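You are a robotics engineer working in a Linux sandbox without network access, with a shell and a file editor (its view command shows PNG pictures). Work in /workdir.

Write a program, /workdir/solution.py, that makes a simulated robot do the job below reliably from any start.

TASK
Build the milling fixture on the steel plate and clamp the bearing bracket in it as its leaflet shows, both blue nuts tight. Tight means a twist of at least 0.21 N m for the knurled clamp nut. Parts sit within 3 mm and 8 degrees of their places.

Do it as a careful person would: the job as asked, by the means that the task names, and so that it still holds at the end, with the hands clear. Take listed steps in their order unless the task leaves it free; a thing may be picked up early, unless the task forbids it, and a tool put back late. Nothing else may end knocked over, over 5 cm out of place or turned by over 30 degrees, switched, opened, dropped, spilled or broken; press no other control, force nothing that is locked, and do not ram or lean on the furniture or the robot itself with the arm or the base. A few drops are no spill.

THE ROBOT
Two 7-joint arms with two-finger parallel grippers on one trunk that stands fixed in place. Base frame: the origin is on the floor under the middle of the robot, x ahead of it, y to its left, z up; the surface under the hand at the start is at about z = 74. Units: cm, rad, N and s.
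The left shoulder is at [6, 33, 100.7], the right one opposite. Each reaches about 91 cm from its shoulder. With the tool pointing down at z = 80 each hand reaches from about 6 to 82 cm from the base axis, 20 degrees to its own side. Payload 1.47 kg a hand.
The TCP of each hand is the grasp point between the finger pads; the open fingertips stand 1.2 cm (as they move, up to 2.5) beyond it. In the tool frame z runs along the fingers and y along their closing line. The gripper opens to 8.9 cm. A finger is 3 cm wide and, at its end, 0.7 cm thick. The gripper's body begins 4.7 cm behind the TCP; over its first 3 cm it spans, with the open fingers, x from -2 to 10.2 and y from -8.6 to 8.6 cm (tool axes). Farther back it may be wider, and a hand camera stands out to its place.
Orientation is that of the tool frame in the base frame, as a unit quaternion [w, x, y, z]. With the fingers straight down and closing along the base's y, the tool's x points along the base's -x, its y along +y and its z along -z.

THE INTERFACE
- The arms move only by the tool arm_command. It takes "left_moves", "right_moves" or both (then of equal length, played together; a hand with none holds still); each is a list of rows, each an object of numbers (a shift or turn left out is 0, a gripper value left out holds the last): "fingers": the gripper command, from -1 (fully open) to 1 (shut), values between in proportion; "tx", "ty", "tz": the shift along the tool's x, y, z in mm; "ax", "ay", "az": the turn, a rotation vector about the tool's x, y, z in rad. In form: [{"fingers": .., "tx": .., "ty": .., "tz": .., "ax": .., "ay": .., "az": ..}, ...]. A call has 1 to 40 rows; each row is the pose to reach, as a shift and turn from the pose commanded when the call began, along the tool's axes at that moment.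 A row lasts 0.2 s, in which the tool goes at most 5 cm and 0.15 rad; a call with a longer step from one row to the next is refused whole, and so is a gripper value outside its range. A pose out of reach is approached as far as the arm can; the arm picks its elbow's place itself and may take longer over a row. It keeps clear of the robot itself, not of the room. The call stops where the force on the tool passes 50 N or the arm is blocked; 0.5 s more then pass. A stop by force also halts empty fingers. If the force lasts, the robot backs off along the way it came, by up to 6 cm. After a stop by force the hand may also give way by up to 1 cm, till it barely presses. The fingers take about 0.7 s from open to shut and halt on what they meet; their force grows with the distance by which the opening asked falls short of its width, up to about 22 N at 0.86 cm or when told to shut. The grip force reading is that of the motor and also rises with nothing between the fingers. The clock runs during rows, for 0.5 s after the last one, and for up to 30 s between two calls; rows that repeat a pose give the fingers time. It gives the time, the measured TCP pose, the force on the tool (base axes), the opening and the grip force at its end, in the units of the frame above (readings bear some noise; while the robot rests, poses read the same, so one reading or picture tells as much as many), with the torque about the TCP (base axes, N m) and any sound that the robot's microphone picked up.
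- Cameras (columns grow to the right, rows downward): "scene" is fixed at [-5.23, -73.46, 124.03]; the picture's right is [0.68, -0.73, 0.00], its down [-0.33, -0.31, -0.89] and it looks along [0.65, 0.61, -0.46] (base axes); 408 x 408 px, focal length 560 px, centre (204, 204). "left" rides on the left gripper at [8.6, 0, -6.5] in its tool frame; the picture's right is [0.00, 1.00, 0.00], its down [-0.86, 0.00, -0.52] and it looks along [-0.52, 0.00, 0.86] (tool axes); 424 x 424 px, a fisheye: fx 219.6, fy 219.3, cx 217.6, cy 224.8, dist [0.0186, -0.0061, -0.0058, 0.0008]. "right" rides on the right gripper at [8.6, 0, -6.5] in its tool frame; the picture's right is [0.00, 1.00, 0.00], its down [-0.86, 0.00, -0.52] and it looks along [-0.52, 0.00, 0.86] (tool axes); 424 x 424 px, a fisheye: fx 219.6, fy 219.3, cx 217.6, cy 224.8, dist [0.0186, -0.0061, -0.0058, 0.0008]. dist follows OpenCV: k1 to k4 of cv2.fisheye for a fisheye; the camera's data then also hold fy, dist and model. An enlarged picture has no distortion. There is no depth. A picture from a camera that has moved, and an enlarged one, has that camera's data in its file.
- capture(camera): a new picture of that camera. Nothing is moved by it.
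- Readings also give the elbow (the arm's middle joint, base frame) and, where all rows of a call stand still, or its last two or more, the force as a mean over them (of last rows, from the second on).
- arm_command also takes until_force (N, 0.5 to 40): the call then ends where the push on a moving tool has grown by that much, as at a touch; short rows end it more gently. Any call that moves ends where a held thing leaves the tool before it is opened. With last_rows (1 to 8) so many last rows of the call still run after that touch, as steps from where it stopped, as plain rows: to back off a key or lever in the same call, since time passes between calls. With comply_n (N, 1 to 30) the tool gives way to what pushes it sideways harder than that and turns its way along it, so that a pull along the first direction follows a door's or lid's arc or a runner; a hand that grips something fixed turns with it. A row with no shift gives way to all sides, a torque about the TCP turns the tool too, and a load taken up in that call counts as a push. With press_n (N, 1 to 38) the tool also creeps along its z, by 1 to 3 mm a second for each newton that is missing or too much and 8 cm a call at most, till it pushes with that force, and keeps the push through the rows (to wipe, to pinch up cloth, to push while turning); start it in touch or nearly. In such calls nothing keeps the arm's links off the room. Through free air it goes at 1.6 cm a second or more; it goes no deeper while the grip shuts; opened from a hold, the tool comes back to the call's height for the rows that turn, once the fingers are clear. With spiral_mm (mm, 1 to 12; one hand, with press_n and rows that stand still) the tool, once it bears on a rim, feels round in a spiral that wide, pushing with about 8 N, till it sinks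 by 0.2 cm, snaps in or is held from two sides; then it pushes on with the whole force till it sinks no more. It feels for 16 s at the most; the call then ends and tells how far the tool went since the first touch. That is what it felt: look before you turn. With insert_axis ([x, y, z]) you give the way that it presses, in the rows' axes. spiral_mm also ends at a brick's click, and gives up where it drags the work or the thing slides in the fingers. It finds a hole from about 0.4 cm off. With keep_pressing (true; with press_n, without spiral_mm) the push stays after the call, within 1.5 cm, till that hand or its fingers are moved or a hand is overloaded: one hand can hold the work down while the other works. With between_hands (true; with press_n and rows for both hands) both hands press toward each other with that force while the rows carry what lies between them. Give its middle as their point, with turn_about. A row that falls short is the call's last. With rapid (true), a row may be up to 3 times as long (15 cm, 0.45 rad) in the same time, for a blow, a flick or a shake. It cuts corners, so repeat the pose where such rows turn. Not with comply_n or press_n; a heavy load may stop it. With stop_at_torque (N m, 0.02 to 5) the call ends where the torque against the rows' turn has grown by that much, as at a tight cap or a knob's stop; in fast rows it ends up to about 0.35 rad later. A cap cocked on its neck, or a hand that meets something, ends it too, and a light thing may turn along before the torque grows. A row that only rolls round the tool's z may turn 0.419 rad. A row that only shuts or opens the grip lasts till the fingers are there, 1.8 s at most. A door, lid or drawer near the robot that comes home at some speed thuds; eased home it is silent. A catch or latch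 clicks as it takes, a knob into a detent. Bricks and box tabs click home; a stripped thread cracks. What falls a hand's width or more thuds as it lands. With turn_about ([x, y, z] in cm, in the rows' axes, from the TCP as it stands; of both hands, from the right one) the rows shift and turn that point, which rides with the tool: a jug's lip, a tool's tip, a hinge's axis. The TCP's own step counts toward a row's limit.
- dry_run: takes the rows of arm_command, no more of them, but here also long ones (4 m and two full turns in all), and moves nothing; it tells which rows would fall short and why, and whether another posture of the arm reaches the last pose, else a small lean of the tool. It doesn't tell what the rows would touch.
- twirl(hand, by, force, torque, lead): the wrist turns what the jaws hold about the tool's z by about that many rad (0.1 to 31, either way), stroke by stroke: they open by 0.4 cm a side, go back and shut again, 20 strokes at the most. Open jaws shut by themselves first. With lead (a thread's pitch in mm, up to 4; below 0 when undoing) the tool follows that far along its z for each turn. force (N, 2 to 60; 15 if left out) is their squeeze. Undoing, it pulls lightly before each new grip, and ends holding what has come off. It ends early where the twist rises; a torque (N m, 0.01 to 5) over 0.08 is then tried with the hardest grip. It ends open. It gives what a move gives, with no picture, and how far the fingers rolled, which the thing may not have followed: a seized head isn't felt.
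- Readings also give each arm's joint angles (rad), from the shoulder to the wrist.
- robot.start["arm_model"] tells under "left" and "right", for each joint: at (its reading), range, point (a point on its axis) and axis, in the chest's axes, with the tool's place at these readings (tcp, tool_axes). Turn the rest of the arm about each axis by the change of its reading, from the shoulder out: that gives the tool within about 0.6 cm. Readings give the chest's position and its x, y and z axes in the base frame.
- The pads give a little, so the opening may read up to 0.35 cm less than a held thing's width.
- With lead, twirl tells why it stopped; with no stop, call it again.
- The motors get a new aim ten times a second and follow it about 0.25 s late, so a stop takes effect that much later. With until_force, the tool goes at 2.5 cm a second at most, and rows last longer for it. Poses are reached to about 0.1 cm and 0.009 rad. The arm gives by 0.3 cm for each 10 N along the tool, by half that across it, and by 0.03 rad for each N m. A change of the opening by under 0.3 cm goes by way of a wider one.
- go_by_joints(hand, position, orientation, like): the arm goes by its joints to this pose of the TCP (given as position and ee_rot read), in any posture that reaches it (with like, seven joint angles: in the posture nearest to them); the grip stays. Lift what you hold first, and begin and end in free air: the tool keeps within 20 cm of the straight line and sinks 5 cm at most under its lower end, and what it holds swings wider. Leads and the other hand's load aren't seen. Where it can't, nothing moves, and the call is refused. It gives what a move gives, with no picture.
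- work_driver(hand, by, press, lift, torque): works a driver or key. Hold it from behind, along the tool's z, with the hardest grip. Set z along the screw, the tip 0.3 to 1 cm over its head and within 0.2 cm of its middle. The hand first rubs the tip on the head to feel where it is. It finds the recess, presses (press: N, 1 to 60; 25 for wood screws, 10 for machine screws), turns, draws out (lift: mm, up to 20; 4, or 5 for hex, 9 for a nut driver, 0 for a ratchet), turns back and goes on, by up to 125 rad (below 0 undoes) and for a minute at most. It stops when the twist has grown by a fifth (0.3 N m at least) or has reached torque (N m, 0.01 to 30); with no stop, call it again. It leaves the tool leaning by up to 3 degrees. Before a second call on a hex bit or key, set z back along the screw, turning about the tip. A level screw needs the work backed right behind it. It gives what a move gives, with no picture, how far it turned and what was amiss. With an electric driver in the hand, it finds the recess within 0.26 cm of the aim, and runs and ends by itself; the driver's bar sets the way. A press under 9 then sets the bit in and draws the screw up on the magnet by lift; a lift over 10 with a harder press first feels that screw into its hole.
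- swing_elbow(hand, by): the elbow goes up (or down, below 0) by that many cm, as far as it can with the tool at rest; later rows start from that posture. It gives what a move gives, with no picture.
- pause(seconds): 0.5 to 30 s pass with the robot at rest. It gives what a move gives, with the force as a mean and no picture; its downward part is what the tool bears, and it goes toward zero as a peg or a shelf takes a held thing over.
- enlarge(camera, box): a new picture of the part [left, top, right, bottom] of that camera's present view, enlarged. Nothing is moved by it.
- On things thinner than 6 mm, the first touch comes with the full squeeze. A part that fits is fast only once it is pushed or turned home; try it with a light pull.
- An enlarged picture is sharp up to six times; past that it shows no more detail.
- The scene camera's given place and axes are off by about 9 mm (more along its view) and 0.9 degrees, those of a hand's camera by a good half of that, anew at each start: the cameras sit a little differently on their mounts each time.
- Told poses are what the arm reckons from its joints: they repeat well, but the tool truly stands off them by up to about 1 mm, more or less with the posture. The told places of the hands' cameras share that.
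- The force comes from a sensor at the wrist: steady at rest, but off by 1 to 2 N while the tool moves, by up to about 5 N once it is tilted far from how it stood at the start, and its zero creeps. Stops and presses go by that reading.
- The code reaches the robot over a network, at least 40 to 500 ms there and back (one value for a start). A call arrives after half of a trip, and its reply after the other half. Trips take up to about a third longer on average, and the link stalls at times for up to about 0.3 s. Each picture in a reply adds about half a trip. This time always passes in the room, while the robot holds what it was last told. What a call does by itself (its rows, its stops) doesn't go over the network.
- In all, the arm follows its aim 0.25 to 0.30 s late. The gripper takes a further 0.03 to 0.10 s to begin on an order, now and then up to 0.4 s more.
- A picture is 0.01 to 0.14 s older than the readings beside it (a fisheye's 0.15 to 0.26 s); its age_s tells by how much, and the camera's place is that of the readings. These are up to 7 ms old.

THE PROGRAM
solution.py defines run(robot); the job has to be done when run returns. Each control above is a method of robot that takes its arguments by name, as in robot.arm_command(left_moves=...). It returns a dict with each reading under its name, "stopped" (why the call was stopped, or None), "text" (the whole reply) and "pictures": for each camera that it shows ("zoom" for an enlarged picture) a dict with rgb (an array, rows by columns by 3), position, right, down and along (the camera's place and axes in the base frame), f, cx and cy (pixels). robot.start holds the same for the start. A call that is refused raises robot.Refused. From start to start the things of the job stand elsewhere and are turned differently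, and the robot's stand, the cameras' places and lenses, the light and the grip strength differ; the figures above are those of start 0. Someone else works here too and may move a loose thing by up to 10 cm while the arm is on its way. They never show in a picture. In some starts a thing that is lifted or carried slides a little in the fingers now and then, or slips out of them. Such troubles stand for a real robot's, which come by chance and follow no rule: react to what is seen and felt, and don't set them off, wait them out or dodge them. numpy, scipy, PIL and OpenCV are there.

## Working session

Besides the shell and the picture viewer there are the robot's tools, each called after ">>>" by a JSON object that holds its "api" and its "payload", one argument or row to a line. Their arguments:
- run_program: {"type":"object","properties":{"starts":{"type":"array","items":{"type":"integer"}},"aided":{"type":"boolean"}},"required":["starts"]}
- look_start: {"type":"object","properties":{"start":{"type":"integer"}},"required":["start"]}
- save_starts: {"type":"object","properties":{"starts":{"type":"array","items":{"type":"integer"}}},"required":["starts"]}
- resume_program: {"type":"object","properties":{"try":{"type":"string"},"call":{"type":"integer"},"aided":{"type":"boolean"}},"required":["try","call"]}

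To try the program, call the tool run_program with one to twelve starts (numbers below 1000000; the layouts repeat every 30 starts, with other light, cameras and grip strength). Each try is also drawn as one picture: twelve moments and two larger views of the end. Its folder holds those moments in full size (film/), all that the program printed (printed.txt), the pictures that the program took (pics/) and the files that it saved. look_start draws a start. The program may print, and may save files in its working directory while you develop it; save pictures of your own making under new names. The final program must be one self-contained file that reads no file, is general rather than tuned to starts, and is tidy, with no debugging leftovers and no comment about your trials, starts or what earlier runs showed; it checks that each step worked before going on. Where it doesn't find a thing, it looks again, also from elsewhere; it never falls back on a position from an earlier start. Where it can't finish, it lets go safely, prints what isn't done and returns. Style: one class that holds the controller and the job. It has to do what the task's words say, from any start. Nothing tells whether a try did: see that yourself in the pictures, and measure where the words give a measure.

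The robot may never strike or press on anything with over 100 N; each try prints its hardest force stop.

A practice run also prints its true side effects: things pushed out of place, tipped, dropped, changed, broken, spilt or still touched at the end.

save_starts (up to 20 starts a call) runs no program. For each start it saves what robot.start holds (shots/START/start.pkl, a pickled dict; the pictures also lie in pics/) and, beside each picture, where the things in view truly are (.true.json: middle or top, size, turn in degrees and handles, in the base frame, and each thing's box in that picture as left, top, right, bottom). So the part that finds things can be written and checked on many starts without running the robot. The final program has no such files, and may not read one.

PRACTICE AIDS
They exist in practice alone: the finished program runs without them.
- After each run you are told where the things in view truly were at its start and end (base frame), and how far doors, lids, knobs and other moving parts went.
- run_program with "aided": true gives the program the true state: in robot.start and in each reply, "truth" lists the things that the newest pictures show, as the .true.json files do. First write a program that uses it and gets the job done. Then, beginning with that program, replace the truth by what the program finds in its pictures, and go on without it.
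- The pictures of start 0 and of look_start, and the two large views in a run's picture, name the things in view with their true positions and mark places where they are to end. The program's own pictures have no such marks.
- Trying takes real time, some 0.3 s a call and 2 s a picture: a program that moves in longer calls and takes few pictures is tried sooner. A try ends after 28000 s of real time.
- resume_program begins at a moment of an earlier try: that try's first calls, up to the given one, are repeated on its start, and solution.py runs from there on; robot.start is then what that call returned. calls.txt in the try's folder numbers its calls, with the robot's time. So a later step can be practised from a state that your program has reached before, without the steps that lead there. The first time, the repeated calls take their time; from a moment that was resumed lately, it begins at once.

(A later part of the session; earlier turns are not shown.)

>>> {"api": "run_program", "payload": {
  "starts": [300,301,302,303,304,305,306,307,308,309,310,311],
  "aided": true
}}

```text
start 300: the program ran to its end; ended at 1050 s after 612 calls; force stops 0; side effects: none; picture: runs/020_start300/film.png
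truly, at the start (base frame, cm): rest pad middle [51.7, 5.2, 76.1], turned -72.0 degrees; rest pad middle [44.3, 10.4, 76.1], turned -47.0 degrees; rest pad middle [60.3, 26.5, 75.3], turned 18.0 degrees; locating pin middle [75.6, 11.8, 74.7], turned -90.0 degrees; locating pin middle [49.3, 0.7, 76.9], turned -32.0 degrees; heel post middle [72.2, 27.4, 76.2], turned -82.0 degrees; heel post middle [39.1, 2.5, 76.2], turned -123.0 degrees; bearing bracket middle [42.7, -39.3, 76.5], turned -170.0 degrees; clamping strap middle [40.7, -26.1, 75.1], turned -81.0 degrees; thick washer middle [55.0, -26.0, 75.9], turned -90.0 degrees; clamping strap middle [60.6, -37.9, 75.4], turned -170.0 degrees; thick washer middle [55.0, -31.5, 75.9], turned -90.0 degrees; knurled clamp nut middle [49.3, -23.3, 75.7], turned 111.0 degrees; knurled clamp nut middle [43.8, -10.9, 75.7], turned 163.0 degrees; fixture plate middle [62.0, -8.0, 78.3], turned -90.0 degrees; fixture kit board middle [57.0, -8.0, 75.2], turned -90.0 degrees
truly, at the end (base frame, cm): rest pad middle [63.7, -4.0, 76.9], turned -56.0 degrees; rest pad middle [62.0, -12.0, 76.9], turned -145.0 degrees; rest pad middle [60.3, -4.0, 76.9], turned 65.0 degrees; locating pin middle [60.2, -6.8, 77.7], turned -56.0 degrees; locating pin middle [63.8, -9.2, 77.7], turned -57.0 degrees; heel post middle [62.0, -18.6, 77.8], turned -154.0 degrees; heel post middle [62.0, 2.6, 77.8], turned -138.0 degrees; bearing bracket middle [62.1, -8.0, 79.9], turned -89.0 degrees; clamping strap middle [62.1, -15.7, 79.8], turned -90.0 degrees; thick washer middle [62.0, -0.6, 80.7], turned -74.0 degrees; clamping strap middle [62.0, -0.2, 79.8], turned 90.0 degrees; thick washer middle [62.0, -15.4, 80.7], turned -47.0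 degrees; knurled clamp nut middle [62.0, -15.4, 82.6], turned 86.0 degrees; knurled clamp nut middle [62.0, -0.6, 82.6], turned 120.0 degrees; fixed jaw middle [66.0, 49.2, 75.1], turned 92.0 degrees; sliding jaw middle [66.0, 42.8, 75.1], turned 92.0 degrees
Twist measured on the nuts (N m): 0.00, 0.00.
Not done: not both nuts are tight.
placed 14 cpu 261 events 4

start 301: the program ran to its end; ended at 2095 s after 969 calls; force stops 0; side effects: none; picture: runs/020_start301/film.png
truly, at the start (base frame, cm): rest pad middle [49.4, 18.1, 76.1], turned -76.0 degrees; rest pad middle [79.2, 10.2, 75.3], turned 129.0 degrees; rest pad middle [48.8, 21.9, 76.1], turned 40.0 degrees; locating pin middle [55.4, 29.8, 74.7], turned -5.0 degrees; locating pin middle [52.2, 9.8, 76.9], turned -28.0 degrees; heel post middle [49.7, 13.5, 77.0], turned 100.0 degrees; heel post middle [65.6, 27.8, 76.2], turned 156.0 degrees; bearing bracket middle [49.1, -1.7, 76.5], turned 87.0 degrees; clamping strap middle [49.5, -18.1, 75.4], turned -110.0 degrees; thick washer middle [60.0, -26.0, 75.9], turned -90.0 degrees; clamping strap middle [70.1, -43.6, 74.6], turned -3.0 degrees; thick washer middle [60.0, -31.5, 75.9], turned -90.0 degrees; knurled clamp nut middle [45.0, 6.7, 74.9], turned -15.0 degrees; knurled clamp nut middle [57.7, -38.7, 75.7], turned 65.0 degrees; fixture kit board middle [62.0, -8.0, 75.2], turned -90.0 degrees; fixture plate middle [67.0, -8.0, 78.3], turned -90.0 degrees
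truly, at the end (base frame, cm): rest pad middle [68.7, -4.0, 76.9], turned -56.0 degrees; rest pad middle [65.3, -4.0, 76.9], turned 145.0 degrees; rest pad middle [67.0, -12.0, 76.9], turned 38.0 degrees; locating pin middle [65.2, -6.8, 77.7], turned -105.0 degrees; locating pin middle [68.8, -9.2, 77.7], turned -56.0 degrees; heel post middle [67.0, 2.6, 77.8], turned 134.0 degrees; heel post middle [67.0, -18.6, 77.8], turned 146.0 degrees; bearing bracket middle [67.0, -8.0, 79.9], turned 90.0 degrees; clamping strap middle [66.9, -0.2, 79.8], turned 90.0 degrees; thick washer middle [52.0, 0.0, 75.9], turned -46.0 degrees; clamping strap middle [67.1, -15.7, 79.8], turned -90.0 degrees; thick washer middle [67.0, -0.6, 80.7], turned -50.0 degrees; knurled clamp nut middle [45.0, 6.7, 74.9], turned -15.0 degrees; knurled clamp nut middle [57.7, -38.7, 75.7], turned 65.0 degrees; fixed jaw middle [71.0, 49.2, 75.1], turned 92.0 degrees; sliding jaw middle [71.0, 42.8, 75.1], turned 92.0 degrees
Stopping: a thick washer could not be put in its place.
Not done: 1 x thick washer not in place.
Not done: 2 x clamp nut not in place.
Twist measured on the nuts (N m): none.
Not done: not both nuts are tight.
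placed 11 cpu 446 events 9

start 302: the program ran to its end; ended at 2009 s after 968 calls; force stops 0; side effects: none; picture: runs/020_start302/film.png
truly, at the start (base frame, cm): rest pad middle [44.1, 31.6, 75.3], turned -160.0 degrees; rest pad middle [70.8, 27.9, 76.1], turned 88.0 degrees; rest pad middle [67.4, 12.5, 76.1], turned 11.0 degrees; locating pin middle [70.7, 14.4, 76.9], turned 14.0 degrees; locating pin middle [48.7, 30.6, 76.9], turned -157.0 degrees; heel post middle [51.3, 36.3, 76.2], turned 2.0 degrees; heel post middle [69.8, 18.5, 77.0], turned 143.0 degrees; bearing bracket middle [48.8, 3.7, 76.5], turned 77.0 degrees; clamping strap middle [41.1, -33.8, 75.1], turned 77.0 degrees; thick washer middle [55.0, -21.0, 75.9], turned -90.0 degrees; clamping strap middle [51.4, -34.9, 75.4], turned 108.0 degrees; thick washer middle [55.0, -26.5, 75.9], turned -90.0 degrees; knurled clamp nut middle [61.0, -36.7, 75.7], turned -152.0 degrees; knurled clamp nut middle [45.1, -10.0, 75.7], turned 147.0 degrees; fixture kit board middle [57.0, -3.0, 75.2], turned -90.0 degrees; fixture plate middle [62.0, -3.0, 78.3], turned -90.0 degrees
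truly, at the end (base frame, cm): rest pad middle [63.7, 1.0, 76.9], turned 167.0 degrees; rest pad middle [60.3, 1.0, 76.9], turned 131.0 degrees; rest pad middle [62.0, -7.0, 76.9], turned 15.0 degrees; locating pin middle [60.2, -1.9, 77.8], turned 56.0 degrees; locating pin middle [63.8, -4.2, 77.7], turned 170.0 degrees; heel post middle [62.0, 7.6, 77.8], turned -14.0 degrees; heel post middle [62.0, -13.6, 77.8], turned 53.0 degrees; bearing bracket middle [61.9, -3.1, 79.9], turned 92.0 degrees; clamping strap middle [62.0, 4.7, 79.8], turned 89.0 degrees; thick washer middle [62.7, -13.0, 80.7], turned -33.0 degrees; clamping strap middle [62.1, -10.7, 79.8], turned -90.0 degrees; thick washer middle [62.0, 4.4, 80.7], turned -55.0 degrees; knurled clamp nut middle [61.0, -36.7, 75.7], turned -153.0 degrees; knurled clamp nut middle [45.1, -10.0, 75.7], turned 147.0 degrees; fixed jaw middle [66.0, 54.2, 75.1], turned 92.0 degrees; sliding jaw middle [66.0, 47.8, 75.1], turned 92.0 degrees
Stopping: a thick washer could not be put in its place.
Not done: 1 x thick washer not in place.
Not done: 2 x clamp nut not in place.
Twist measured on the nuts (N m): none.
Not done: not both nuts are tight.
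placed 11 cpu 443 events 13

start 303: the program ran to its end; ended at 1900 s after 989 calls; force stops 0; side effects: none; picture: runs/020_start303/film.png
truly, at the start (base frame, cm): rest pad middle [52.6, 15.3, 76.1], turned 107.0 degrees; rest pad middle [51.7, 11.9, 76.1], turned 87.0 degrees; rest pad middle [70.8, 36.3, 76.1], turned 107.0 degrees; locating pin middle [72.6, 30.5, 76.1], turned 80.0 degrees; locating pin middle [51.1, 3.4, 76.9], turned 104.0 degrees; heel post middle [59.7, 42.8, 76.2], turned 58.0 degrees; heel post middle [43.6, 35.6, 77.0], turned -54.0 degrees; bearing bracket middle [47.0, 23.0, 76.5], turned -90.0 degrees; clamping strap middle [64.6, -25.1, 75.4], turned 128.0 degrees; thick washer middle [55.0, -11.0, 75.9], turned -90.0 degrees; clamping strap middle [44.7, -18.8, 75.4], turned 147.0 degrees; thick washer middle [55.0, -16.5, 75.9], turned -90.0 degrees; knurled clamp nut middle [55.8, -25.1, 75.7], turned -68.0 degrees; knurled clamp nut middle [48.6, -9.9, 75.7], turned -61.0 degrees; fixture plate middle [62.0, 7.0, 78.3], turned -90.0 degrees; fixture kit board middle [57.0, 7.0, 75.2], turned -90.0 degrees
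truly, at the end (base frame, cm): rest pad middle [60.3, 11.0, 76.9], turned 127.0 degrees; rest pad middle [62.0, 3.0, 76.9], turned -149.0 degrees; rest pad middle [63.7, 11.0, 76.9], turned 87.0 degrees; locating pin middle [60.2, 8.2, 77.7], turned -5.0 degrees; locating pin middle [63.8, 5.8, 77.7], turned 102.0 degrees; heel post middle [62.0, -3.6, 77.8], turned 171.0 degrees; heel post middle [62.0, 17.6, 77.8], turned -120.0 degrees; bearing bracket middle [62.1, 7.0, 79.9], turned -90.0 degrees; clamping strap middle [62.0, 14.8, 79.8], turned 90.0 degrees; thick washer middle [55.0, -11.0, 75.9], turned -90.0 degrees; clamping strap middle [59.4, -0.6, 79.4], turned -116.0 degrees; thick washer middle [55.0, -16.5, 75.9], turned -90.0 degrees; knurled clamp nut middle [55.8, -25.1, 75.7], turned -68.0 degrees; knurled clamp nut middle [48.6, -9.9, 75.7], turned -61.0 degrees; sliding jaw middle [66.0, 57.8, 75.1], turned 92.0 degrees; fixed jaw middle [66.0, 64.2, 75.1], turned 92.0 degrees
Stopping: a clamping strap could not be put in its place.
Not done: 1 x clamping strap not in place.
Not done: 2 x thick washer not in place.
Not done: 2 x clamp nut not in place.
Twist measured on the nuts (N m): none.
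Not done: not both nuts are tight.
placed 9 cpu 752 events 12

start 304: the program ran to its end; ended at 1255 s after 685 calls; force stops 0; side effects: none; picture: runs/020_start304/film.png
truly, at the start (base frame, cm): rest pad middle [56.8, 1.9, 76.1], turned -99.0 degrees; rest pad middle [77.8, 9.6, 75.3], turned -151.0 degrees; rest pad middle [49.2, 13.2, 76.1], turned 143.0 degrees; locating pin middle [48.0, 18.6, 76.9], turned -163.0 degrees; locating pin middle [53.8, 7.2, 76.9], turned -159.0 degrees; heel post middle [51.7, 20.0, 77.0], turned 110.0 degrees; heel post middle [74.6, 14.8, 77.0], turned -14.0 degrees; bearing bracket middle [47.8, -1.8, 76.5], turned -2.0 degrees; clamping strap middle [66.4, -40.2, 75.4], turned -3.0 degrees; thick washer middle [60.0, -26.0, 75.9], turned -90.0 degrees; clamping strap middle [68.2, -34.3, 75.4], turned 34.0 degrees; thick washer middle [60.0, -31.5, 75.9], turned -90.0 degrees; knurled clamp nut middle [56.0, -16.3, 75.7], turned -17.0 degrees; knurled clamp nut middle [47.5, -39.6, 75.7], turned 80.0 degrees; fixture plate middle [67.0, -8.0, 78.3], turned -90.0 degrees; fixture kit board middle [62.0, -8.0, 75.2], turned -90.0 degrees
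truly, at the end (base frame, cm): rest pad middle [68.7, -4.0, 76.9], turned -149.0 degrees; rest pad middle [67.0, -12.0, 76.9], turned 165.0 degrees; rest pad middle [65.3, -4.0, 76.9], turned 124.0 degrees; locating pin middle [68.8, -9.2, 77.7], turned 172.0 degrees; locating pin middle [81.0, -6.0, 74.8], turned 176.0 degrees; heel post middle [51.7, 20.0, 77.0], turned 110.0 degrees; heel post middle [74.6, 14.8, 77.0], turned -14.0 degrees; bearing bracket middle [47.8, -1.8, 76.5], turned -2.0 degrees; clamping strap middle [66.5, -40.2, 75.4], turned -3.0 degrees; thick washer middle [60.0, -26.0, 75.9], turned -90.0 degrees; clamping strap middle [68.2, -34.3, 75.4], turned 35.0 degrees; thick washer middle [60.0, -31.5, 75.9], turned -90.0 degrees; knurled clamp nut middle [56.0, -16.3, 75.7], turned -17.0 degrees; knurled clamp nut middle [47.5, -39.6, 75.7], turned 80.0 degrees; fixed jaw middle [71.0, 49.2, 75.1], turned 92.0 degrees; sliding jaw middle [71.0, 42.8, 75.1], turned 92.0 degrees
Stopping: a locating pin could not be put in its place.
Not done: 1 x locating pin not in place.
Not done: 2 x heel post not in place.
Not done: 1 x bearing bracket not in place.
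Not done: 2 x clamping strap not in place.
Not done: 2 x thick washer not in place.
Not done: 2 x clamp nut not in place.
Twist measured on the nuts (N m): none.
Not done: not both nuts are tight.
placed 4 cpu 460 events 9

start 305: the program ran to its end; ended at 1353 s after 633 calls; force stops 0; side effects: none; picture: runs/020_start305/film.png
truly, at the start (base frame, cm): rest pad middle [70.7, 36.8, 75.3], turned 55.0 degrees; rest pad middle [54.1, 39.4, 75.3], turned 132.0 degrees; rest pad middle [73.7, 40.3, 75.3], turned -19.0 degrees; locating pin middle [46.2, 20.6, 76.1], turned -31.0 degrees; locating pin middle [51.9, 15.7, 76.9], turned 7.0 degrees; heel post middle [67.3, 17.5, 77.0], turned -121.0 degrees; heel post middle [53.5, 21.1, 77.0], turned -86.0 degrees; bearing bracket middle [48.6, -2.2, 76.5], turned 163.0 degrees; clamping strap middle [64.7, -33.6, 75.1], turned -48.0 degrees; thick washer middle [60.0, -16.0, 75.9], turned -90.0 degrees; clamping strap middle [74.5, -23.7, 75.4], turned -157.0 degrees; thick washer middle [60.0, -21.5, 75.9], turned -90.0 degrees; knurled clamp nut middle [43.7, 6.0, 74.9], turned -20.0 degrees; knurled clamp nut middle [45.1, -19.0, 74.9], turned 94.0 degrees; fixture kit board middle [62.0, 2.0, 75.2], turned -90.0 degrees; fixture plate middle [67.0, 2.0, 78.3], turned -90.0 degrees
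truly, at the end (base frame, cm): rest pad middle [65.3, 6.0, 76.9], turned 75.0 degrees; rest pad middle [68.7, 6.0, 76.9], turned 98.0 degrees; rest pad middle [67.0, -2.0, 76.9], turned -78.0 degrees; locating pin middle [68.8, 0.8, 77.7], turned -34.0 degrees; locating pin middle [65.2, 3.2, 77.7], turned -57.0 degrees; heel post middle [67.0, -8.6, 77.8], turned -101.0 degrees; heel post middle [67.0, 12.6, 77.8], turned -137.0 degrees; bearing bracket middle [67.0, 1.9, 79.9], turned 90.0 degrees; clamping strap middle [67.0, 9.8, 79.8], turned 90.0 degrees; thick washer middle [60.0, -16.0, 75.9], turned -90.0 degrees; clamping strap middle [73.2, -8.3, 77.4], turned -52.0 degrees; thick washer middle [60.0, -21.5, 75.9], turned -90.0 degrees; knurled clamp nut middle [43.7, 6.0, 74.9], turned -20.0 degrees; knurled clamp nut middle [45.1, -19.0, 74.9], turned 94.0 degrees; sliding jaw middle [71.0, 52.8, 75.1], turned 92.0 degrees; fixed jaw middle [71.0, 59.2, 75.1], turned 92.0 degrees
Stopping: a clamping strap could not be put in its place.
Not done: 1 x clamping strap not in place.
Not done: 2 x thick washer not in place.
Not done: 2 x clamp nut not in place.
Twist measured on the nuts (N m): none.
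Not done: not both nuts are tight.
placed 9 cpu 558 events 10

start 306: the program ran to its end; ended at 1415 s after 792 calls; force stops 0; side effects: none; picture: runs/020_start306/film.png
truly, at the start (base frame, cm): rest pad middle [49.6, 23.4, 74.9], turned -103.0 degrees; rest pad middle [74.4, 45.7, 75.3], turned 108.0 degrees; rest pad middle [55.7, 32.4, 76.1], turned -113.0 degrees; locating pin middle [62.9, 18.1, 76.9], turned 20.0 degrees; locating pin middle [68.7, 45.8, 76.1], turned 80.0 degrees; heel post middle [79.8, 28.5, 75.8], turned -90.0 degrees; heel post middle [68.5, 41.7, 76.2], turned 3.0 degrees; bearing bracket middle [54.7, 10.6, 76.5], turned 4.0 degrees; clamping strap middle [69.0, -24.5, 75.4], turned 39.0 degrees; thick washer middle [65.0, -11.0, 75.9], turned -90.0 degrees; clamping strap middle [77.3, -21.7, 75.4], turned -53.0 degrees; thick washer middle [65.0, -16.5, 75.9], turned -90.0 degrees; knurled clamp nut middle [51.1, -23.2, 75.0], turned 143.0 degrees; knurled clamp nut middle [61.7, -24.7, 75.7], turned 166.0 degrees; fixture kit board middle [67.0, 7.0, 75.2], turned -90.0 degrees; fixture plate middle [72.0, 7.0, 78.3], turned -90.0 degrees
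truly, at the end (base frame, cm): rest pad middle [72.0, 3.0, 76.9], turned 33.0 degrees; rest pad middle [70.3, 11.0, 76.9], turned 113.0 degrees; rest pad middle [73.7, 11.0, 76.9], turned -133.0 degrees; locating pin middle [73.8, 5.8, 77.7], turned 15.0 degrees; locating pin middle [70.2, 8.2, 77.7], turned 140.0 degrees; heel post middle [72.0, -3.6, 77.8], turned -176.0 degrees; heel post middle [72.0, 17.6, 77.8], turned -70.0 degrees; bearing bracket middle [72.0, 6.9, 79.9], turned 90.0 degrees; clamping strap middle [72.1, -0.7, 79.8], turned -90.0 degrees; thick washer middle [72.0, 14.4, 80.7], turned -71.0 degrees; clamping strap middle [72.0, 14.7, 79.8], turned 89.0 degrees; thick washer middle [72.0, -0.4, 80.7], turned -122.0 degrees; knurled clamp nut middle [72.0, 14.4, 82.6], turned 99.0 degrees; knurled clamp nut middle [72.0, -0.4, 82.6], turned -10.0 degrees; sliding jaw middle [76.0, 57.8, 75.1], turned 92.0 degrees; fixed jaw middle [76.0, 64.2, 75.1], turned 92.0 degrees
Twist measured on the nuts (N m): 0.00, 0.00.
Not done: not both nuts are tight.
placed 14 cpu 326 events 7

start 307: the program ran to its end; ended at 2254 s after 945 calls; force stops 0; side effects: none; picture: runs/020_start307/film.png
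truly, at the start (base frame, cm): rest pad middle [78.9, 4.0, 75.3], turned -123.0 degrees; rest pad middle [53.1, 29.6, 75.3], turned 114.0 degrees; rest pad middle [49.5, -12.1, 76.1], turned -80.0 degrees; locating pin middle [60.5, 27.2, 74.9], turned 23.0 degrees; locating pin middle [67.4, 29.1, 74.8], turned -179.0 degrees; heel post middle [74.7, 11.5, 77.0], turned 108.0 degrees; heel post middle [57.1, 27.4, 76.2], turned -101.0 degrees; bearing bracket middle [49.7, 0.7, 76.5], turned 120.0 degrees; clamping strap middle [45.9, -24.9, 75.1], turned 72.0 degrees; thick washer middle [60.0, -26.0, 75.9], turned -90.0 degrees; clamping strap middle [69.6, -38.1, 75.4], turned -41.0 degrees; thick washer middle [60.0, -31.5, 75.9], turned -90.0 degrees; knurled clamp nut middle [51.7, -24.3, 75.7], turned -22.0 degrees; knurled clamp nut middle [61.2, -36.6, 75.7], turned 11.0 degrees; fixture kit board middle [62.0, -8.0, 75.2], turned -90.0 degrees; fixture plate middle [67.0, -8.0, 78.3], turned -90.0 degrees
truly, at the end (base frame, cm): rest pad middle [67.0, -11.9, 76.9], turned 157.0 degrees; rest pad middle [65.3, -3.9, 76.9], turned 134.0 degrees; rest pad middle [68.7, -3.9, 76.9], turned -125.0 degrees; locating pin middle [65.2, -6.8, 77.7], turned -105.0 degrees; locating pin middle [68.8, -9.1, 77.7], turned 14.0 degrees; heel post middle [67.0, -18.5, 77.8], turned 123.0 degrees; heel post middle [67.0, 2.7, 77.8], turned -163.0 degrees; bearing bracket middle [67.0, -8.0, 79.9], turned 91.0 degrees; clamping strap middle [54.1, -0.2, 75.4], turned 90.0 degrees; thick washer middle [60.0, -26.0, 75.9], turned -90.0 degrees; clamping strap middle [65.0, -0.5, 79.8], turned 84.0 degrees; thick washer middle [60.0, -31.5, 75.9], turned -90.0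 degrees; knurled clamp nut middle [51.7, -24.3, 75.7], turned -22.0 degrees; knurled clamp nut middle [61.2, -36.6, 75.7], turned 11.0 degrees; fixed jaw middle [71.0, 49.2, 75.1], turned 92.0 degrees; sliding jaw middle [71.0, 42.8, 75.1], turned 92.0 degrees
Stopping: a clamping strap could not be put in its place.
Not done: 2 x clamping strap not in place.
Not done: 2 x thick washer not in place.
Not done: 2 x clamp nut not in place.
Twist measured on the nuts (N m): none.
Not done: not both nuts are tight.
placed 8 cpu 510 events 13

start 308: the program ran to its end; ended at 1762 s after 1110 calls; force stops 0; side effects: none; picture: runs/020_start308/film.png
truly, at the start (base frame, cm): rest pad middle [52.6, 24.7, 76.1], turned -77.0 degrees; rest pad middle [45.7, 15.2, 75.3], turned 128.0 degrees; rest pad middle [79.2, 27.5, 75.3], turned -95.0 degrees; locating pin middle [75.0, 38.0, 76.1], turned 1.0 degrees; locating pin middle [75.0, 32.4, 76.9], turned -45.0 degrees; heel post middle [67.5, 41.0, 76.2], turned -40.0 degrees; heel post middle [74.9, 24.5, 77.0], turned -23.0 degrees; bearing bracket middle [54.4, 6.5, 76.5], turned -77.0 degrees; clamping strap middle [68.0, -31.1, 75.4], turned -37.0 degrees; thick washer middle [60.0, -16.0, 75.9], turned -90.0 degrees; clamping strap middle [48.0, -20.0, 75.4], turned 0.0 degrees; thick washer middle [60.0, -21.5, 75.9], turned -90.0 degrees; knurled clamp nut middle [46.1, 5.3, 75.3], turned -96.0 degrees; knurled clamp nut middle [48.2, -7.9, 75.7], turned -143.0 degrees; fixture plate middle [67.0, 2.0, 78.3], turned -90.0 degrees; fixture kit board middle [62.0, 2.0, 75.2], turned -90.0 degrees
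truly, at the end (base frame, cm): rest pad middle [65.3, 6.0, 76.9], turned -37.0 degrees; rest pad middle [68.7, 6.0, 76.9], turned 137.0 degrees; rest pad middle [67.0, -2.0, 76.9], turned -150.0 degrees; locating pin middle [65.3, 3.2, 77.8], turned 121.0 degrees; locating pin middle [68.9, 0.8, 77.8], turned -70.0 degrees; heel post middle [67.0, 12.6, 77.8], turned -15.0 degrees; heel post middle [67.0, -8.6, 77.8], turned -103.0 degrees; bearing bracket middle [67.2, 2.1, 79.9], turned -90.0 degrees; clamping strap middle [67.1, 9.8, 79.8], turned 90.0 degrees; thick washer middle [60.0, -16.0, 75.9], turned -90.0 degrees; clamping strap middle [70.3, 15.8, 77.6], turned 115.0 degrees; thick washer middle [60.0, -21.5, 75.9], turned -90.0 degrees; knurled clamp nut middle [46.1, 5.3, 75.3], turned -96.0 degrees; knurled clamp nut middle [48.2, -7.9, 75.7], turned -143.0 degrees; fixed jaw middle [71.0, 59.2, 75.1], turned 92.0 degrees; sliding jaw middle [71.0, 52.8, 75.1], turned 92.0 degrees
Stopping: a clamping strap could not be put in its place.
Not done: 1 x clamping strap not in place.
Not done: 2 x thick washer not in place.
Not done: 2 x clamp nut not in place.
Twist measured on the nuts (N m): none.
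Not done: not both nuts are tight.
placed 9 cpu 453 events 13

start 309: the program ran to its end; ended at 1150 s after 684 calls; force stops 0; side effects: none; picture: runs/020_start309/film.png
truly, at the start (base frame, cm): rest pad middle [44.5, -2.0, 75.3], turned -156.0 degrees; rest pad middle [57.4, -9.8, 76.1], turned -139.0 degrees; rest pad middle [73.5, 11.1, 76.1], turned -46.0 degrees; locating pin middle [47.7, 7.2, 76.9], turned 98.0 degrees; locating pin middle [57.4, 24.4, 74.7], turned 18.0 degrees; heel post middle [74.0, 7.1, 77.0], turned 57.0 degrees; heel post middle [47.8, 2.4, 77.0], turned -88.0 degrees; bearing bracket middle [47.8, -10.8, 76.5], turned 46.0 degrees; clamping strap middle [67.8, -48.2, 75.0], turned 173.0 degrees; thick washer middle [60.0, -31.0, 75.9], turned -90.0 degrees; clamping strap middle [50.8, -20.0, 75.4], turned -12.0 degrees; thick washer middle [60.0, -36.5, 75.9], turned -90.0 degrees; knurled clamp nut middle [75.5, -33.5, 75.7], turned -7.0 degrees; knurled clamp nut middle [44.1, -34.0, 74.9], turned -106.0 degrees; fixture kit board middle [62.0, -13.0, 75.2], turned -90.0 degrees; fixture plate middle [67.0, -13.0, 78.3], turned -90.0 degrees
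truly, at the end (base frame, cm): rest pad middle [67.0, -17.0, 76.9], turned -132.0 degrees; rest pad middle [68.7, -9.0, 76.9], turned -173.0 degrees; rest pad middle [65.3, -9.0, 76.9], turned -41.0 degrees; locating pin middle [68.8, -14.2, 77.7], turned 78.0 degrees; locating pin middle [65.2, -11.8, 77.7], turned -133.0 degrees; heel post middle [67.0, -2.4, 77.8], turned 7.0 degrees; heel post middle [67.0, -23.6, 77.8], turned -77.0 degrees; bearing bracket middle [78.9, -16.4, 75.8], turned 91.0 degrees; clamping strap middle [67.8, -48.2, 75.0], turned 173.0 degrees; thick washer middle [60.0, -31.0, 75.9], turned -90.0 degrees; clamping strap middle [50.8, -20.0, 75.4], turned -12.0 degrees; thick washer middle [60.0, -36.5, 75.9], turned -90.0 degrees; knurled clamp nut middle [75.5, -33.5, 75.7], turned -7.0 degrees; knurled clamp nut middle [44.1, -34.0, 74.9], turned -106.0 degrees; fixed jaw middle [71.0, 44.2, 75.1], turned 92.0 degrees; sliding jaw middle [71.0, 37.8, 75.1], turned 92.0 degrees
Stopping: a bearing bracket could not be put in its place.
Not done: 1 x bearing bracket not in place.
Not done: 2 x clamping strap not in place.
Not done: 2 x thick washer not in place.
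Not done: 2 x clamp nut not in place.
Twist measured on the nuts (N m): none.
Not done: not both nuts are tight.
placed 7 cpu 295 events 11

start 310: the program ran to its end; ended at 1326 s after 653 calls; force stops 0; side effects: none; picture: runs/020_start310/film.png
truly, at the start (base frame, cm): rest pad middle [81.6, -11.6, 76.1], turned 88.0 degrees; rest pad middle [53.7, -8.9, 76.1], turned 119.0 degrees; rest pad middle [52.5, 13.4, 76.1], turned -178.0 degrees; locating pin middle [70.8, 2.2, 75.6], turned -7.0 degrees; locating pin middle [58.7, 7.0, 76.9], turned -16.0 degrees; heel post middle [58.7, 17.7, 77.0], turned -174.0 degrees; heel post middle [57.2, -12.0, 77.0], turned -92.0 degrees; bearing bracket middle [57.6, -0.7, 76.5], turned 169.0 degrees; clamping strap middle [62.6, -43.1, 75.4], turned 86.0 degrees; thick washer middle [65.0, -31.0, 75.9], turned -90.0 degrees; clamping strap middle [79.7, -36.6, 75.4], turned 58.0 degrees; thick washer middle [65.0, -36.5, 75.9], turned -90.0 degrees; knurled clamp nut middle [56.4, -20.8, 75.7], turned -139.0 degrees; knurled clamp nut middle [74.3, -48.4, 75.3], turned 140.0 degrees; fixture kit board middle [67.0, -13.0, 75.2], turned -90.0 degrees
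truly, at the end (base frame, cm): rest pad middle [72.0, -17.0, 76.9], turned 128.0 degrees; rest pad middle [73.7, -9.0, 76.9], turned 73.0 degrees; rest pad middle [70.3, -9.0, 76.9], turned 162.0 degrees; locating pin middle [70.2, -11.8, 77.7], turned 76.0 degrees; locating pin middle [73.8, -14.2, 77.7], turned -20.0 degrees; heel post middle [72.0, -23.6, 77.8], turned -168.0 degrees; heel post middle [72.0, -2.3, 77.8], turned -47.0 degrees; bearing bracket middle [72.1, -12.9, 79.9], turned 90.0 degrees; clamping strap middle [77.4, -19.9, 77.4], turned -90.0 degrees; thick washer middle [65.0, -31.0, 75.9], turned -90.0 degrees; clamping strap middle [72.0, -5.2, 79.8], turned 90.0 degrees; thick washer middle [65.0, -36.5, 75.9], turned -90.0 degrees; knurled clamp nut middle [56.4, -20.8, 75.7], turned -139.0 degrees; knurled clamp nut middle [74.3, -48.4, 75.3], turned 140.0 degrees; fixed jaw middle [76.0, 44.2, 75.1], turned 92.0 degrees; sliding jaw middle [76.0, 37.8, 75.1], turned 92.0 degrees
Stopping: a clamping strap could not be put in its place.
Not done: 1 x clamping strap not in place.
Not done: 2 x thick washer not in place.
Not done: 2 x clamp nut not in place.
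Twist measured on the nuts (N m): none.
Not done: not both nuts are tight.
placed 9 cpu 508 events 10

start 311: the program ran to its end; ended at 1140 s after 634 calls; force stops 0; side effects: none; picture: runs/020_start311/film.png
truly, at the start (base frame, cm): rest pad middle [52.1, 17.6, 76.1], turned -65.0 degrees; rest pad middle [72.5, 11.4, 76.1], turned 112.0 degrees; rest pad middle [52.0, 24.9, 76.1], turned -170.0 degrees; locating pin middle [66.3, 25.7, 76.9], turned 95.0 degrees; locating pin middle [76.6, 8.1, 76.9], turned -133.0 degrees; heel post middle [52.4, 5.6, 77.0], turned 14.0 degrees; heel post middle [49.9, 0.4, 77.0], turned -54.0 degrees; bearing bracket middle [48.7, -10.7, 76.5], turned -114.0 degrees; clamping strap middle [65.8, -28.4, 75.4], turned 121.0 degrees; thick washer middle [60.0, -26.0, 75.9], turned -90.0 degrees; clamping strap middle [70.9, -39.5, 75.4], turned -74.0 degrees; thick washer middle [60.0, -31.5, 75.9], turned -90.0 degrees; knurled clamp nut middle [62.4, -35.9, 75.7], turned -131.0 degrees; knurled clamp nut middle [52.1, -37.0, 75.7], turned 178.0 degrees; fixture kit board middle [62.0, -8.0, 75.2], turned -90.0 degrees; fixture plate middle [67.0, -8.0, 78.3], turned -90.0 degrees
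truly, at the end (base frame, cm): rest pad middle [68.7, -4.0, 76.9], turned -130.0 degrees; rest pad middle [67.0, -12.0, 76.9], turned 31.0 degrees; rest pad middle [65.3, -4.0, 76.9], turned 169.0 degrees; locating pin middle [54.0, -20.0, 75.5], turned 135.0 degrees; locating pin middle [68.8, -9.2, 77.7], turned -168.0 degrees; heel post middle [52.4, 5.6, 77.0], turned 14.0 degrees; heel post middle [49.9, 0.4, 77.0], turned -54.0 degrees; bearing bracket middle [48.7, -10.7, 76.5], turned -114.0 degrees; clamping strap middle [65.8, -28.4, 75.4], turned 121.0 degrees; thick washer middle [60.0, -26.0, 75.9], turned -90.0 degrees; clamping strap middle [70.9, -39.5, 75.4], turned -74.0 degrees; thick washer middle [60.0, -31.5, 75.9], turned -90.0 degrees; knurled clamp nut middle [62.4, -35.9, 75.7], turned -131.0 degrees; knurled clamp nut middle [52.1, -37.0, 75.7], turned 178.0 degrees; fixed jaw middle [71.0, 49.2, 75.1], turned 92.0 degrees; sliding jaw middle [71.0, 42.8, 75.1], turned 92.0 degrees
Stopping: a locating pin could not be put in its place.
Not done: 1 x locating pin not in place.
Not done: 2 x heel post not in place.
Not done: 1 x bearing bracket not in place.
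Not done: 2 x clamping strap not in place.
Not done: 2 x thick washer not in place.
Not done: 2 x clamp nut not in place.
Twist measured on the nuts (N m): none.
Not done: not both nuts are tight.
placed 4 cpu 313 events 8
```

```bash
cd /workdir && cat dev/src_v6/a_*.py dev/src_v6/b_*.py dev/src_v6/c_*.py > solution.py && md5sum solution.py
for s in 300 301 302 303 304 305 306 307 308 309 310 311; do echo "== $s"; grep '!!' runs/020_start$s/log.txt | sed -E 's/^\[ *([0-9]+) c[0-9]+\] !! //; s/.*RAISED //; s/ h [0-9.]+//' | grep -v 'slipped' | uniq -c | awk '{n=$1;$1="";printf "%s%s;",$0,(n>1?" x"n:"")}' | cut -c1-520; echo; done
```

```text
b10643198e943f03e3bbe6175ae05bf7  solution.py
== 300
 DROP pad uv [-3.4 1.24]; DROP bracket uv [-0.22 -0.11]; DROP washer uv [-7.73 -0.82]; DROP nut uv [ 8.29 -2.96];

== 301
 DROP pad uv [-5.31 0.78]; the rest pad is not as it was; DROP bracket uv [ 2.43 -0.07]; DROP strap uv [-7.72 -1.85]; DROP strap uv [7.96 2.2 ]; the arm cannot bring the thick washer there x2; DROP washer uv [ 6.92 -0.15]; no thick washer was found that a hand can take;

== 302
 DROP pin uv [0.32 2.08]; DROP pin uv [ 2.41 -1.51]; DROP strap uv [-9.38 -1.43]; DROP strap uv [5.01 2.65]; DROP washer uv [-7.3 0.26]; DROP washer uv [7.7 0.15]; no thick washer was found that a hand can take x3; the arm cannot take the thick washer that way; the fingers missed the thick washer; no thick washer was found that a hand can take; the arm cannot take the thick washer that way;

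== 303
 DROP pad uv [-4.91 -2.45]; DROP pin uv [-1.19 3.86]; DROP post uv [14.12 2.53]; DROP bracket uv [-0.3 1.97]; DROP strap uv [-7.87 3.67]; DROP strap uv [ 7.27 -0.11]; no clamping strap was found that a hand can take x5; the clamping strap is not as it was;

== 304
 DROP pin uv [2.82 0.34]; no locating pin was found that a hand can take x8;

== 305
 DROP pin uv [-2.67 -3.58]; DROP bracket uv [ 0.11 -1.3 ]; DROP strap uv [9.17 0.71]; no clamping strap was found that a hand can take x7;

== 306
 DROP post uv [11.47 -2.33]; DROP strap uv [-7.75 -3.28]; DROP strap uv [ 5.71 -1.2 ]; DROP washer uv [ 7.68 -0.6 ]; DROP nut uv [ 7.57 -0.52];

== 307
 DROP pad uv [-3.51 1.73]; DROP bracket uv [0.15 0.05]; no bearing bracket was found that a hand can take x2; DROP strap uv [-7.11 -1.92]; the clamping strap did not go home x5; the hand was stopped on its way; the clamping strap did not go home;

== 308
 the arm cannot bring the rest pad there; DROP pin uv [-0.7 1.09]; DROP post uv [-9.83 0.23]; DROP bracket uv [-1.15 -3.78]; DROP strap uv [-8.15 0.08]; the clamping strap is not as it was; no clamping strap was found that a hand can take x7;

== 309
 DROP pad uv [-6.83 4.03]; DROP pin uv [-4.71 0.55]; DROP post uv [-7.75 -0.43]; DROP bracket uv [2.95 2.56]; no bearing bracket was found that a hand can take x7;

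== 310
 DROP pad uv [-1.28 2.16]; DROP pin uv [1.14 3.27]; DROP strap uv [-11.25 -3.26]; DROP strap uv [7.36 0.27]; no clamping strap was found that a hand can take x6;

== 311
 DROP pad uv [-1.05 -4.54]; DROP pin uv [1.08 2.3 ]; no locating pin was found that a hand can take x2; DROP pin uv [-1.21 -2.29]; no locating pin was found that a hand can take x3;
```

```bash
cd /workdir && cat > dev/after.sh <<'E'
#!/bin/bash
# after.sh RUN START N [K]: N compact log lines after the K-th last DROP
f=/workdir/runs/$1_start$2/log.txt; n=$(grep -n DROP $f | tail -${4:-1} | head -1 | cut -d: -f1)
tail -n +$n $f | grep -E 'DROP|TRUE|shows#.* (identify|reach_for|last_look)|plan |!!|drag|set_down |way_out|lift' | sed -E 's/^\[ *[0-9]+ c[0-9]+\] +//; s/ cpu[0-9.]+//; s/ +/ /g; s/.*RAISED/!!/; s/plan [a-z]+ \[[^]]*\] T0/plan/' | cut -c1-150 | head -$3
E
chmod +x dev/after.sh; for s in 304 305 310 309; do echo "== $s"; dev/after.sh 020 $s 13; done
```

```text
== 304
!! DROP pin uv [2.82 0.34] h 9.0
!! the locating pin slipped out of the fingers
TRUE [([-26.5, -18.9, 0.1], 0), ([-1.5, 18.1, -2.0], 90)]
shows#34 identify pin [56.35 11.32 77.06] T89 0.15 /0.18 LOW err [ 8.35 -7.28 0.16] trueT0
shows#35 identify pin [85.4 -6.02 74.75] T91 0.40 /0.49 err [ 0.2 0.18 -0.05] trueT90
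shows#36 identify pin [ 83.74 -25.98 74.87] T104 0.24 /0.24 LOW err [ -1.46 -19.78 0.07] trueT90
plan => pin[48.04 18.48 77.04] T0 right cost 0.6 w1.0 tool [48.04 18.48 79.93 0.79 -0. -0. ] rest - 
shows#37 reach_for pin [48.12 18.82 77.04] T0 0.69 /0.75 err [0.12 0.22 0.14] trueT0
way_out pin[48.12 18.82 77.04] T0 => [0. 0. 0.] T0 
lift pin[48.12 18.82 77.04] T0 [48.12 18.83 82.87] T180 => True 
plan => 
!! no locating pin was found that a hand can take
TRUE [([1.4, 1.7, 0.9], 0), ([-1.5, 18.1, -2.0], 90)]
== 305
!! DROP strap uv [9.17 0.71] h 10.3
!! the clamping strap slipped out of the fingers
TRUE [([-7.7, -0.0, 3.0], 0), ([10.7, 6.5, 0.6], 180)]
shows#74 identify strap [73.57 -8.52 77.35] T180 0.67 /0.70 err [ 0.07 0.08 -0.05] trueT180
plan => 
!! no clamping strap was found that a hand can take
TRUE [([-7.7, -0.0, 3.0], 0), ([10.7, 6.5, 0.6], 180)]
shows#75 identify strap [69.84 -4.31 78.32] T85 0.22 /0.22 LOW err [-3.66 4.29 0.92] trueT180
shows#76 identify strap [ 75.22 -10.5 77.41] T0 0.44 /0.46 err [ 1.72 -1.9 0.01] trueT180
shows#77 identify strap [73.58 -8.51 77.34] T180 0.71 /0.76 err [ 0.08 0.09 -0.06] trueT180
plan => 
drag strap[73.58 -8.51 77.34] T180 => 
!! no clamping strap was found that a hand can take
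== 310
!! DROP strap uv [7.36 0.27] h 10.1
!! the clamping strap slipped out of the fingers
TRUE [([9.1, 5.1, 0.6], 180), ([-7.9, -0.0, 3.0], 0)]
shows#96 identify strap [ 77.02 -22.27 77.31] T180 0.69 /0.69 err [ 0.02 -0.07 -0.09] trueT180
plan => 
!! no clamping strap was found that a hand can take
TRUE [([9.1, 5.1, 0.6], 180), ([-7.9, -0.0, 3.0], 0)]
shows#97 identify strap [ 74.17 -15. 77.87] T86 0.37 /0.37 LOW err [-2.83 7.2 0.47] trueT180
shows#98 identify strap [ 74.19 -14.13 77.91] T88 0.46 /0.46 err [-2.81 8.07 0.51] trueT180
shows#99 identify strap [ 78.29 -24.66 78.15] T92 0.26 /0.30 LOW err [ 1.29 -2.46 0.75] trueT180
shows#100 identify strap [ 77.03 -22.27 77.34] T180 0.68 /0.68 err [ 0.03 -0.07 -0.06] trueT180
plan => 
drag strap[ 77.03 -22.27 77.34] T180 => 
== 309
!! DROP bracket uv [2.95 2.56] h 9.8
!! the bearing bracket slipped out of the fingers
TRUE [([3.9, 11.9, -1.0], 126)]
shows#91 identify bracket [ 78.93 -16.48 75.84] T126 0.79 /0.90 err [0.03 0.22 0.04] trueT126
plan => 
!! no bearing bracket was found that a hand can take
TRUE [([3.9, 11.9, -1.0], 126)]
shows#92 identify bracket [ 79.26 -23.16 75.87] T127 0.41 /0.41 LOW err [ 0.36 -6.46 0.07] trueT126
shows#93 identify bracket [ 78.91 -16.44 75.85] T126 0.77 /0.89 err [0.01 0.26 0.05] trueT126
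plan => 
drag bracket[ 78.91 -16.44 75.85] T126 => 
!! no bearing bracket was found that a hand can take
TRUE [([3.6, 11.7, -1.0], 126)]
```

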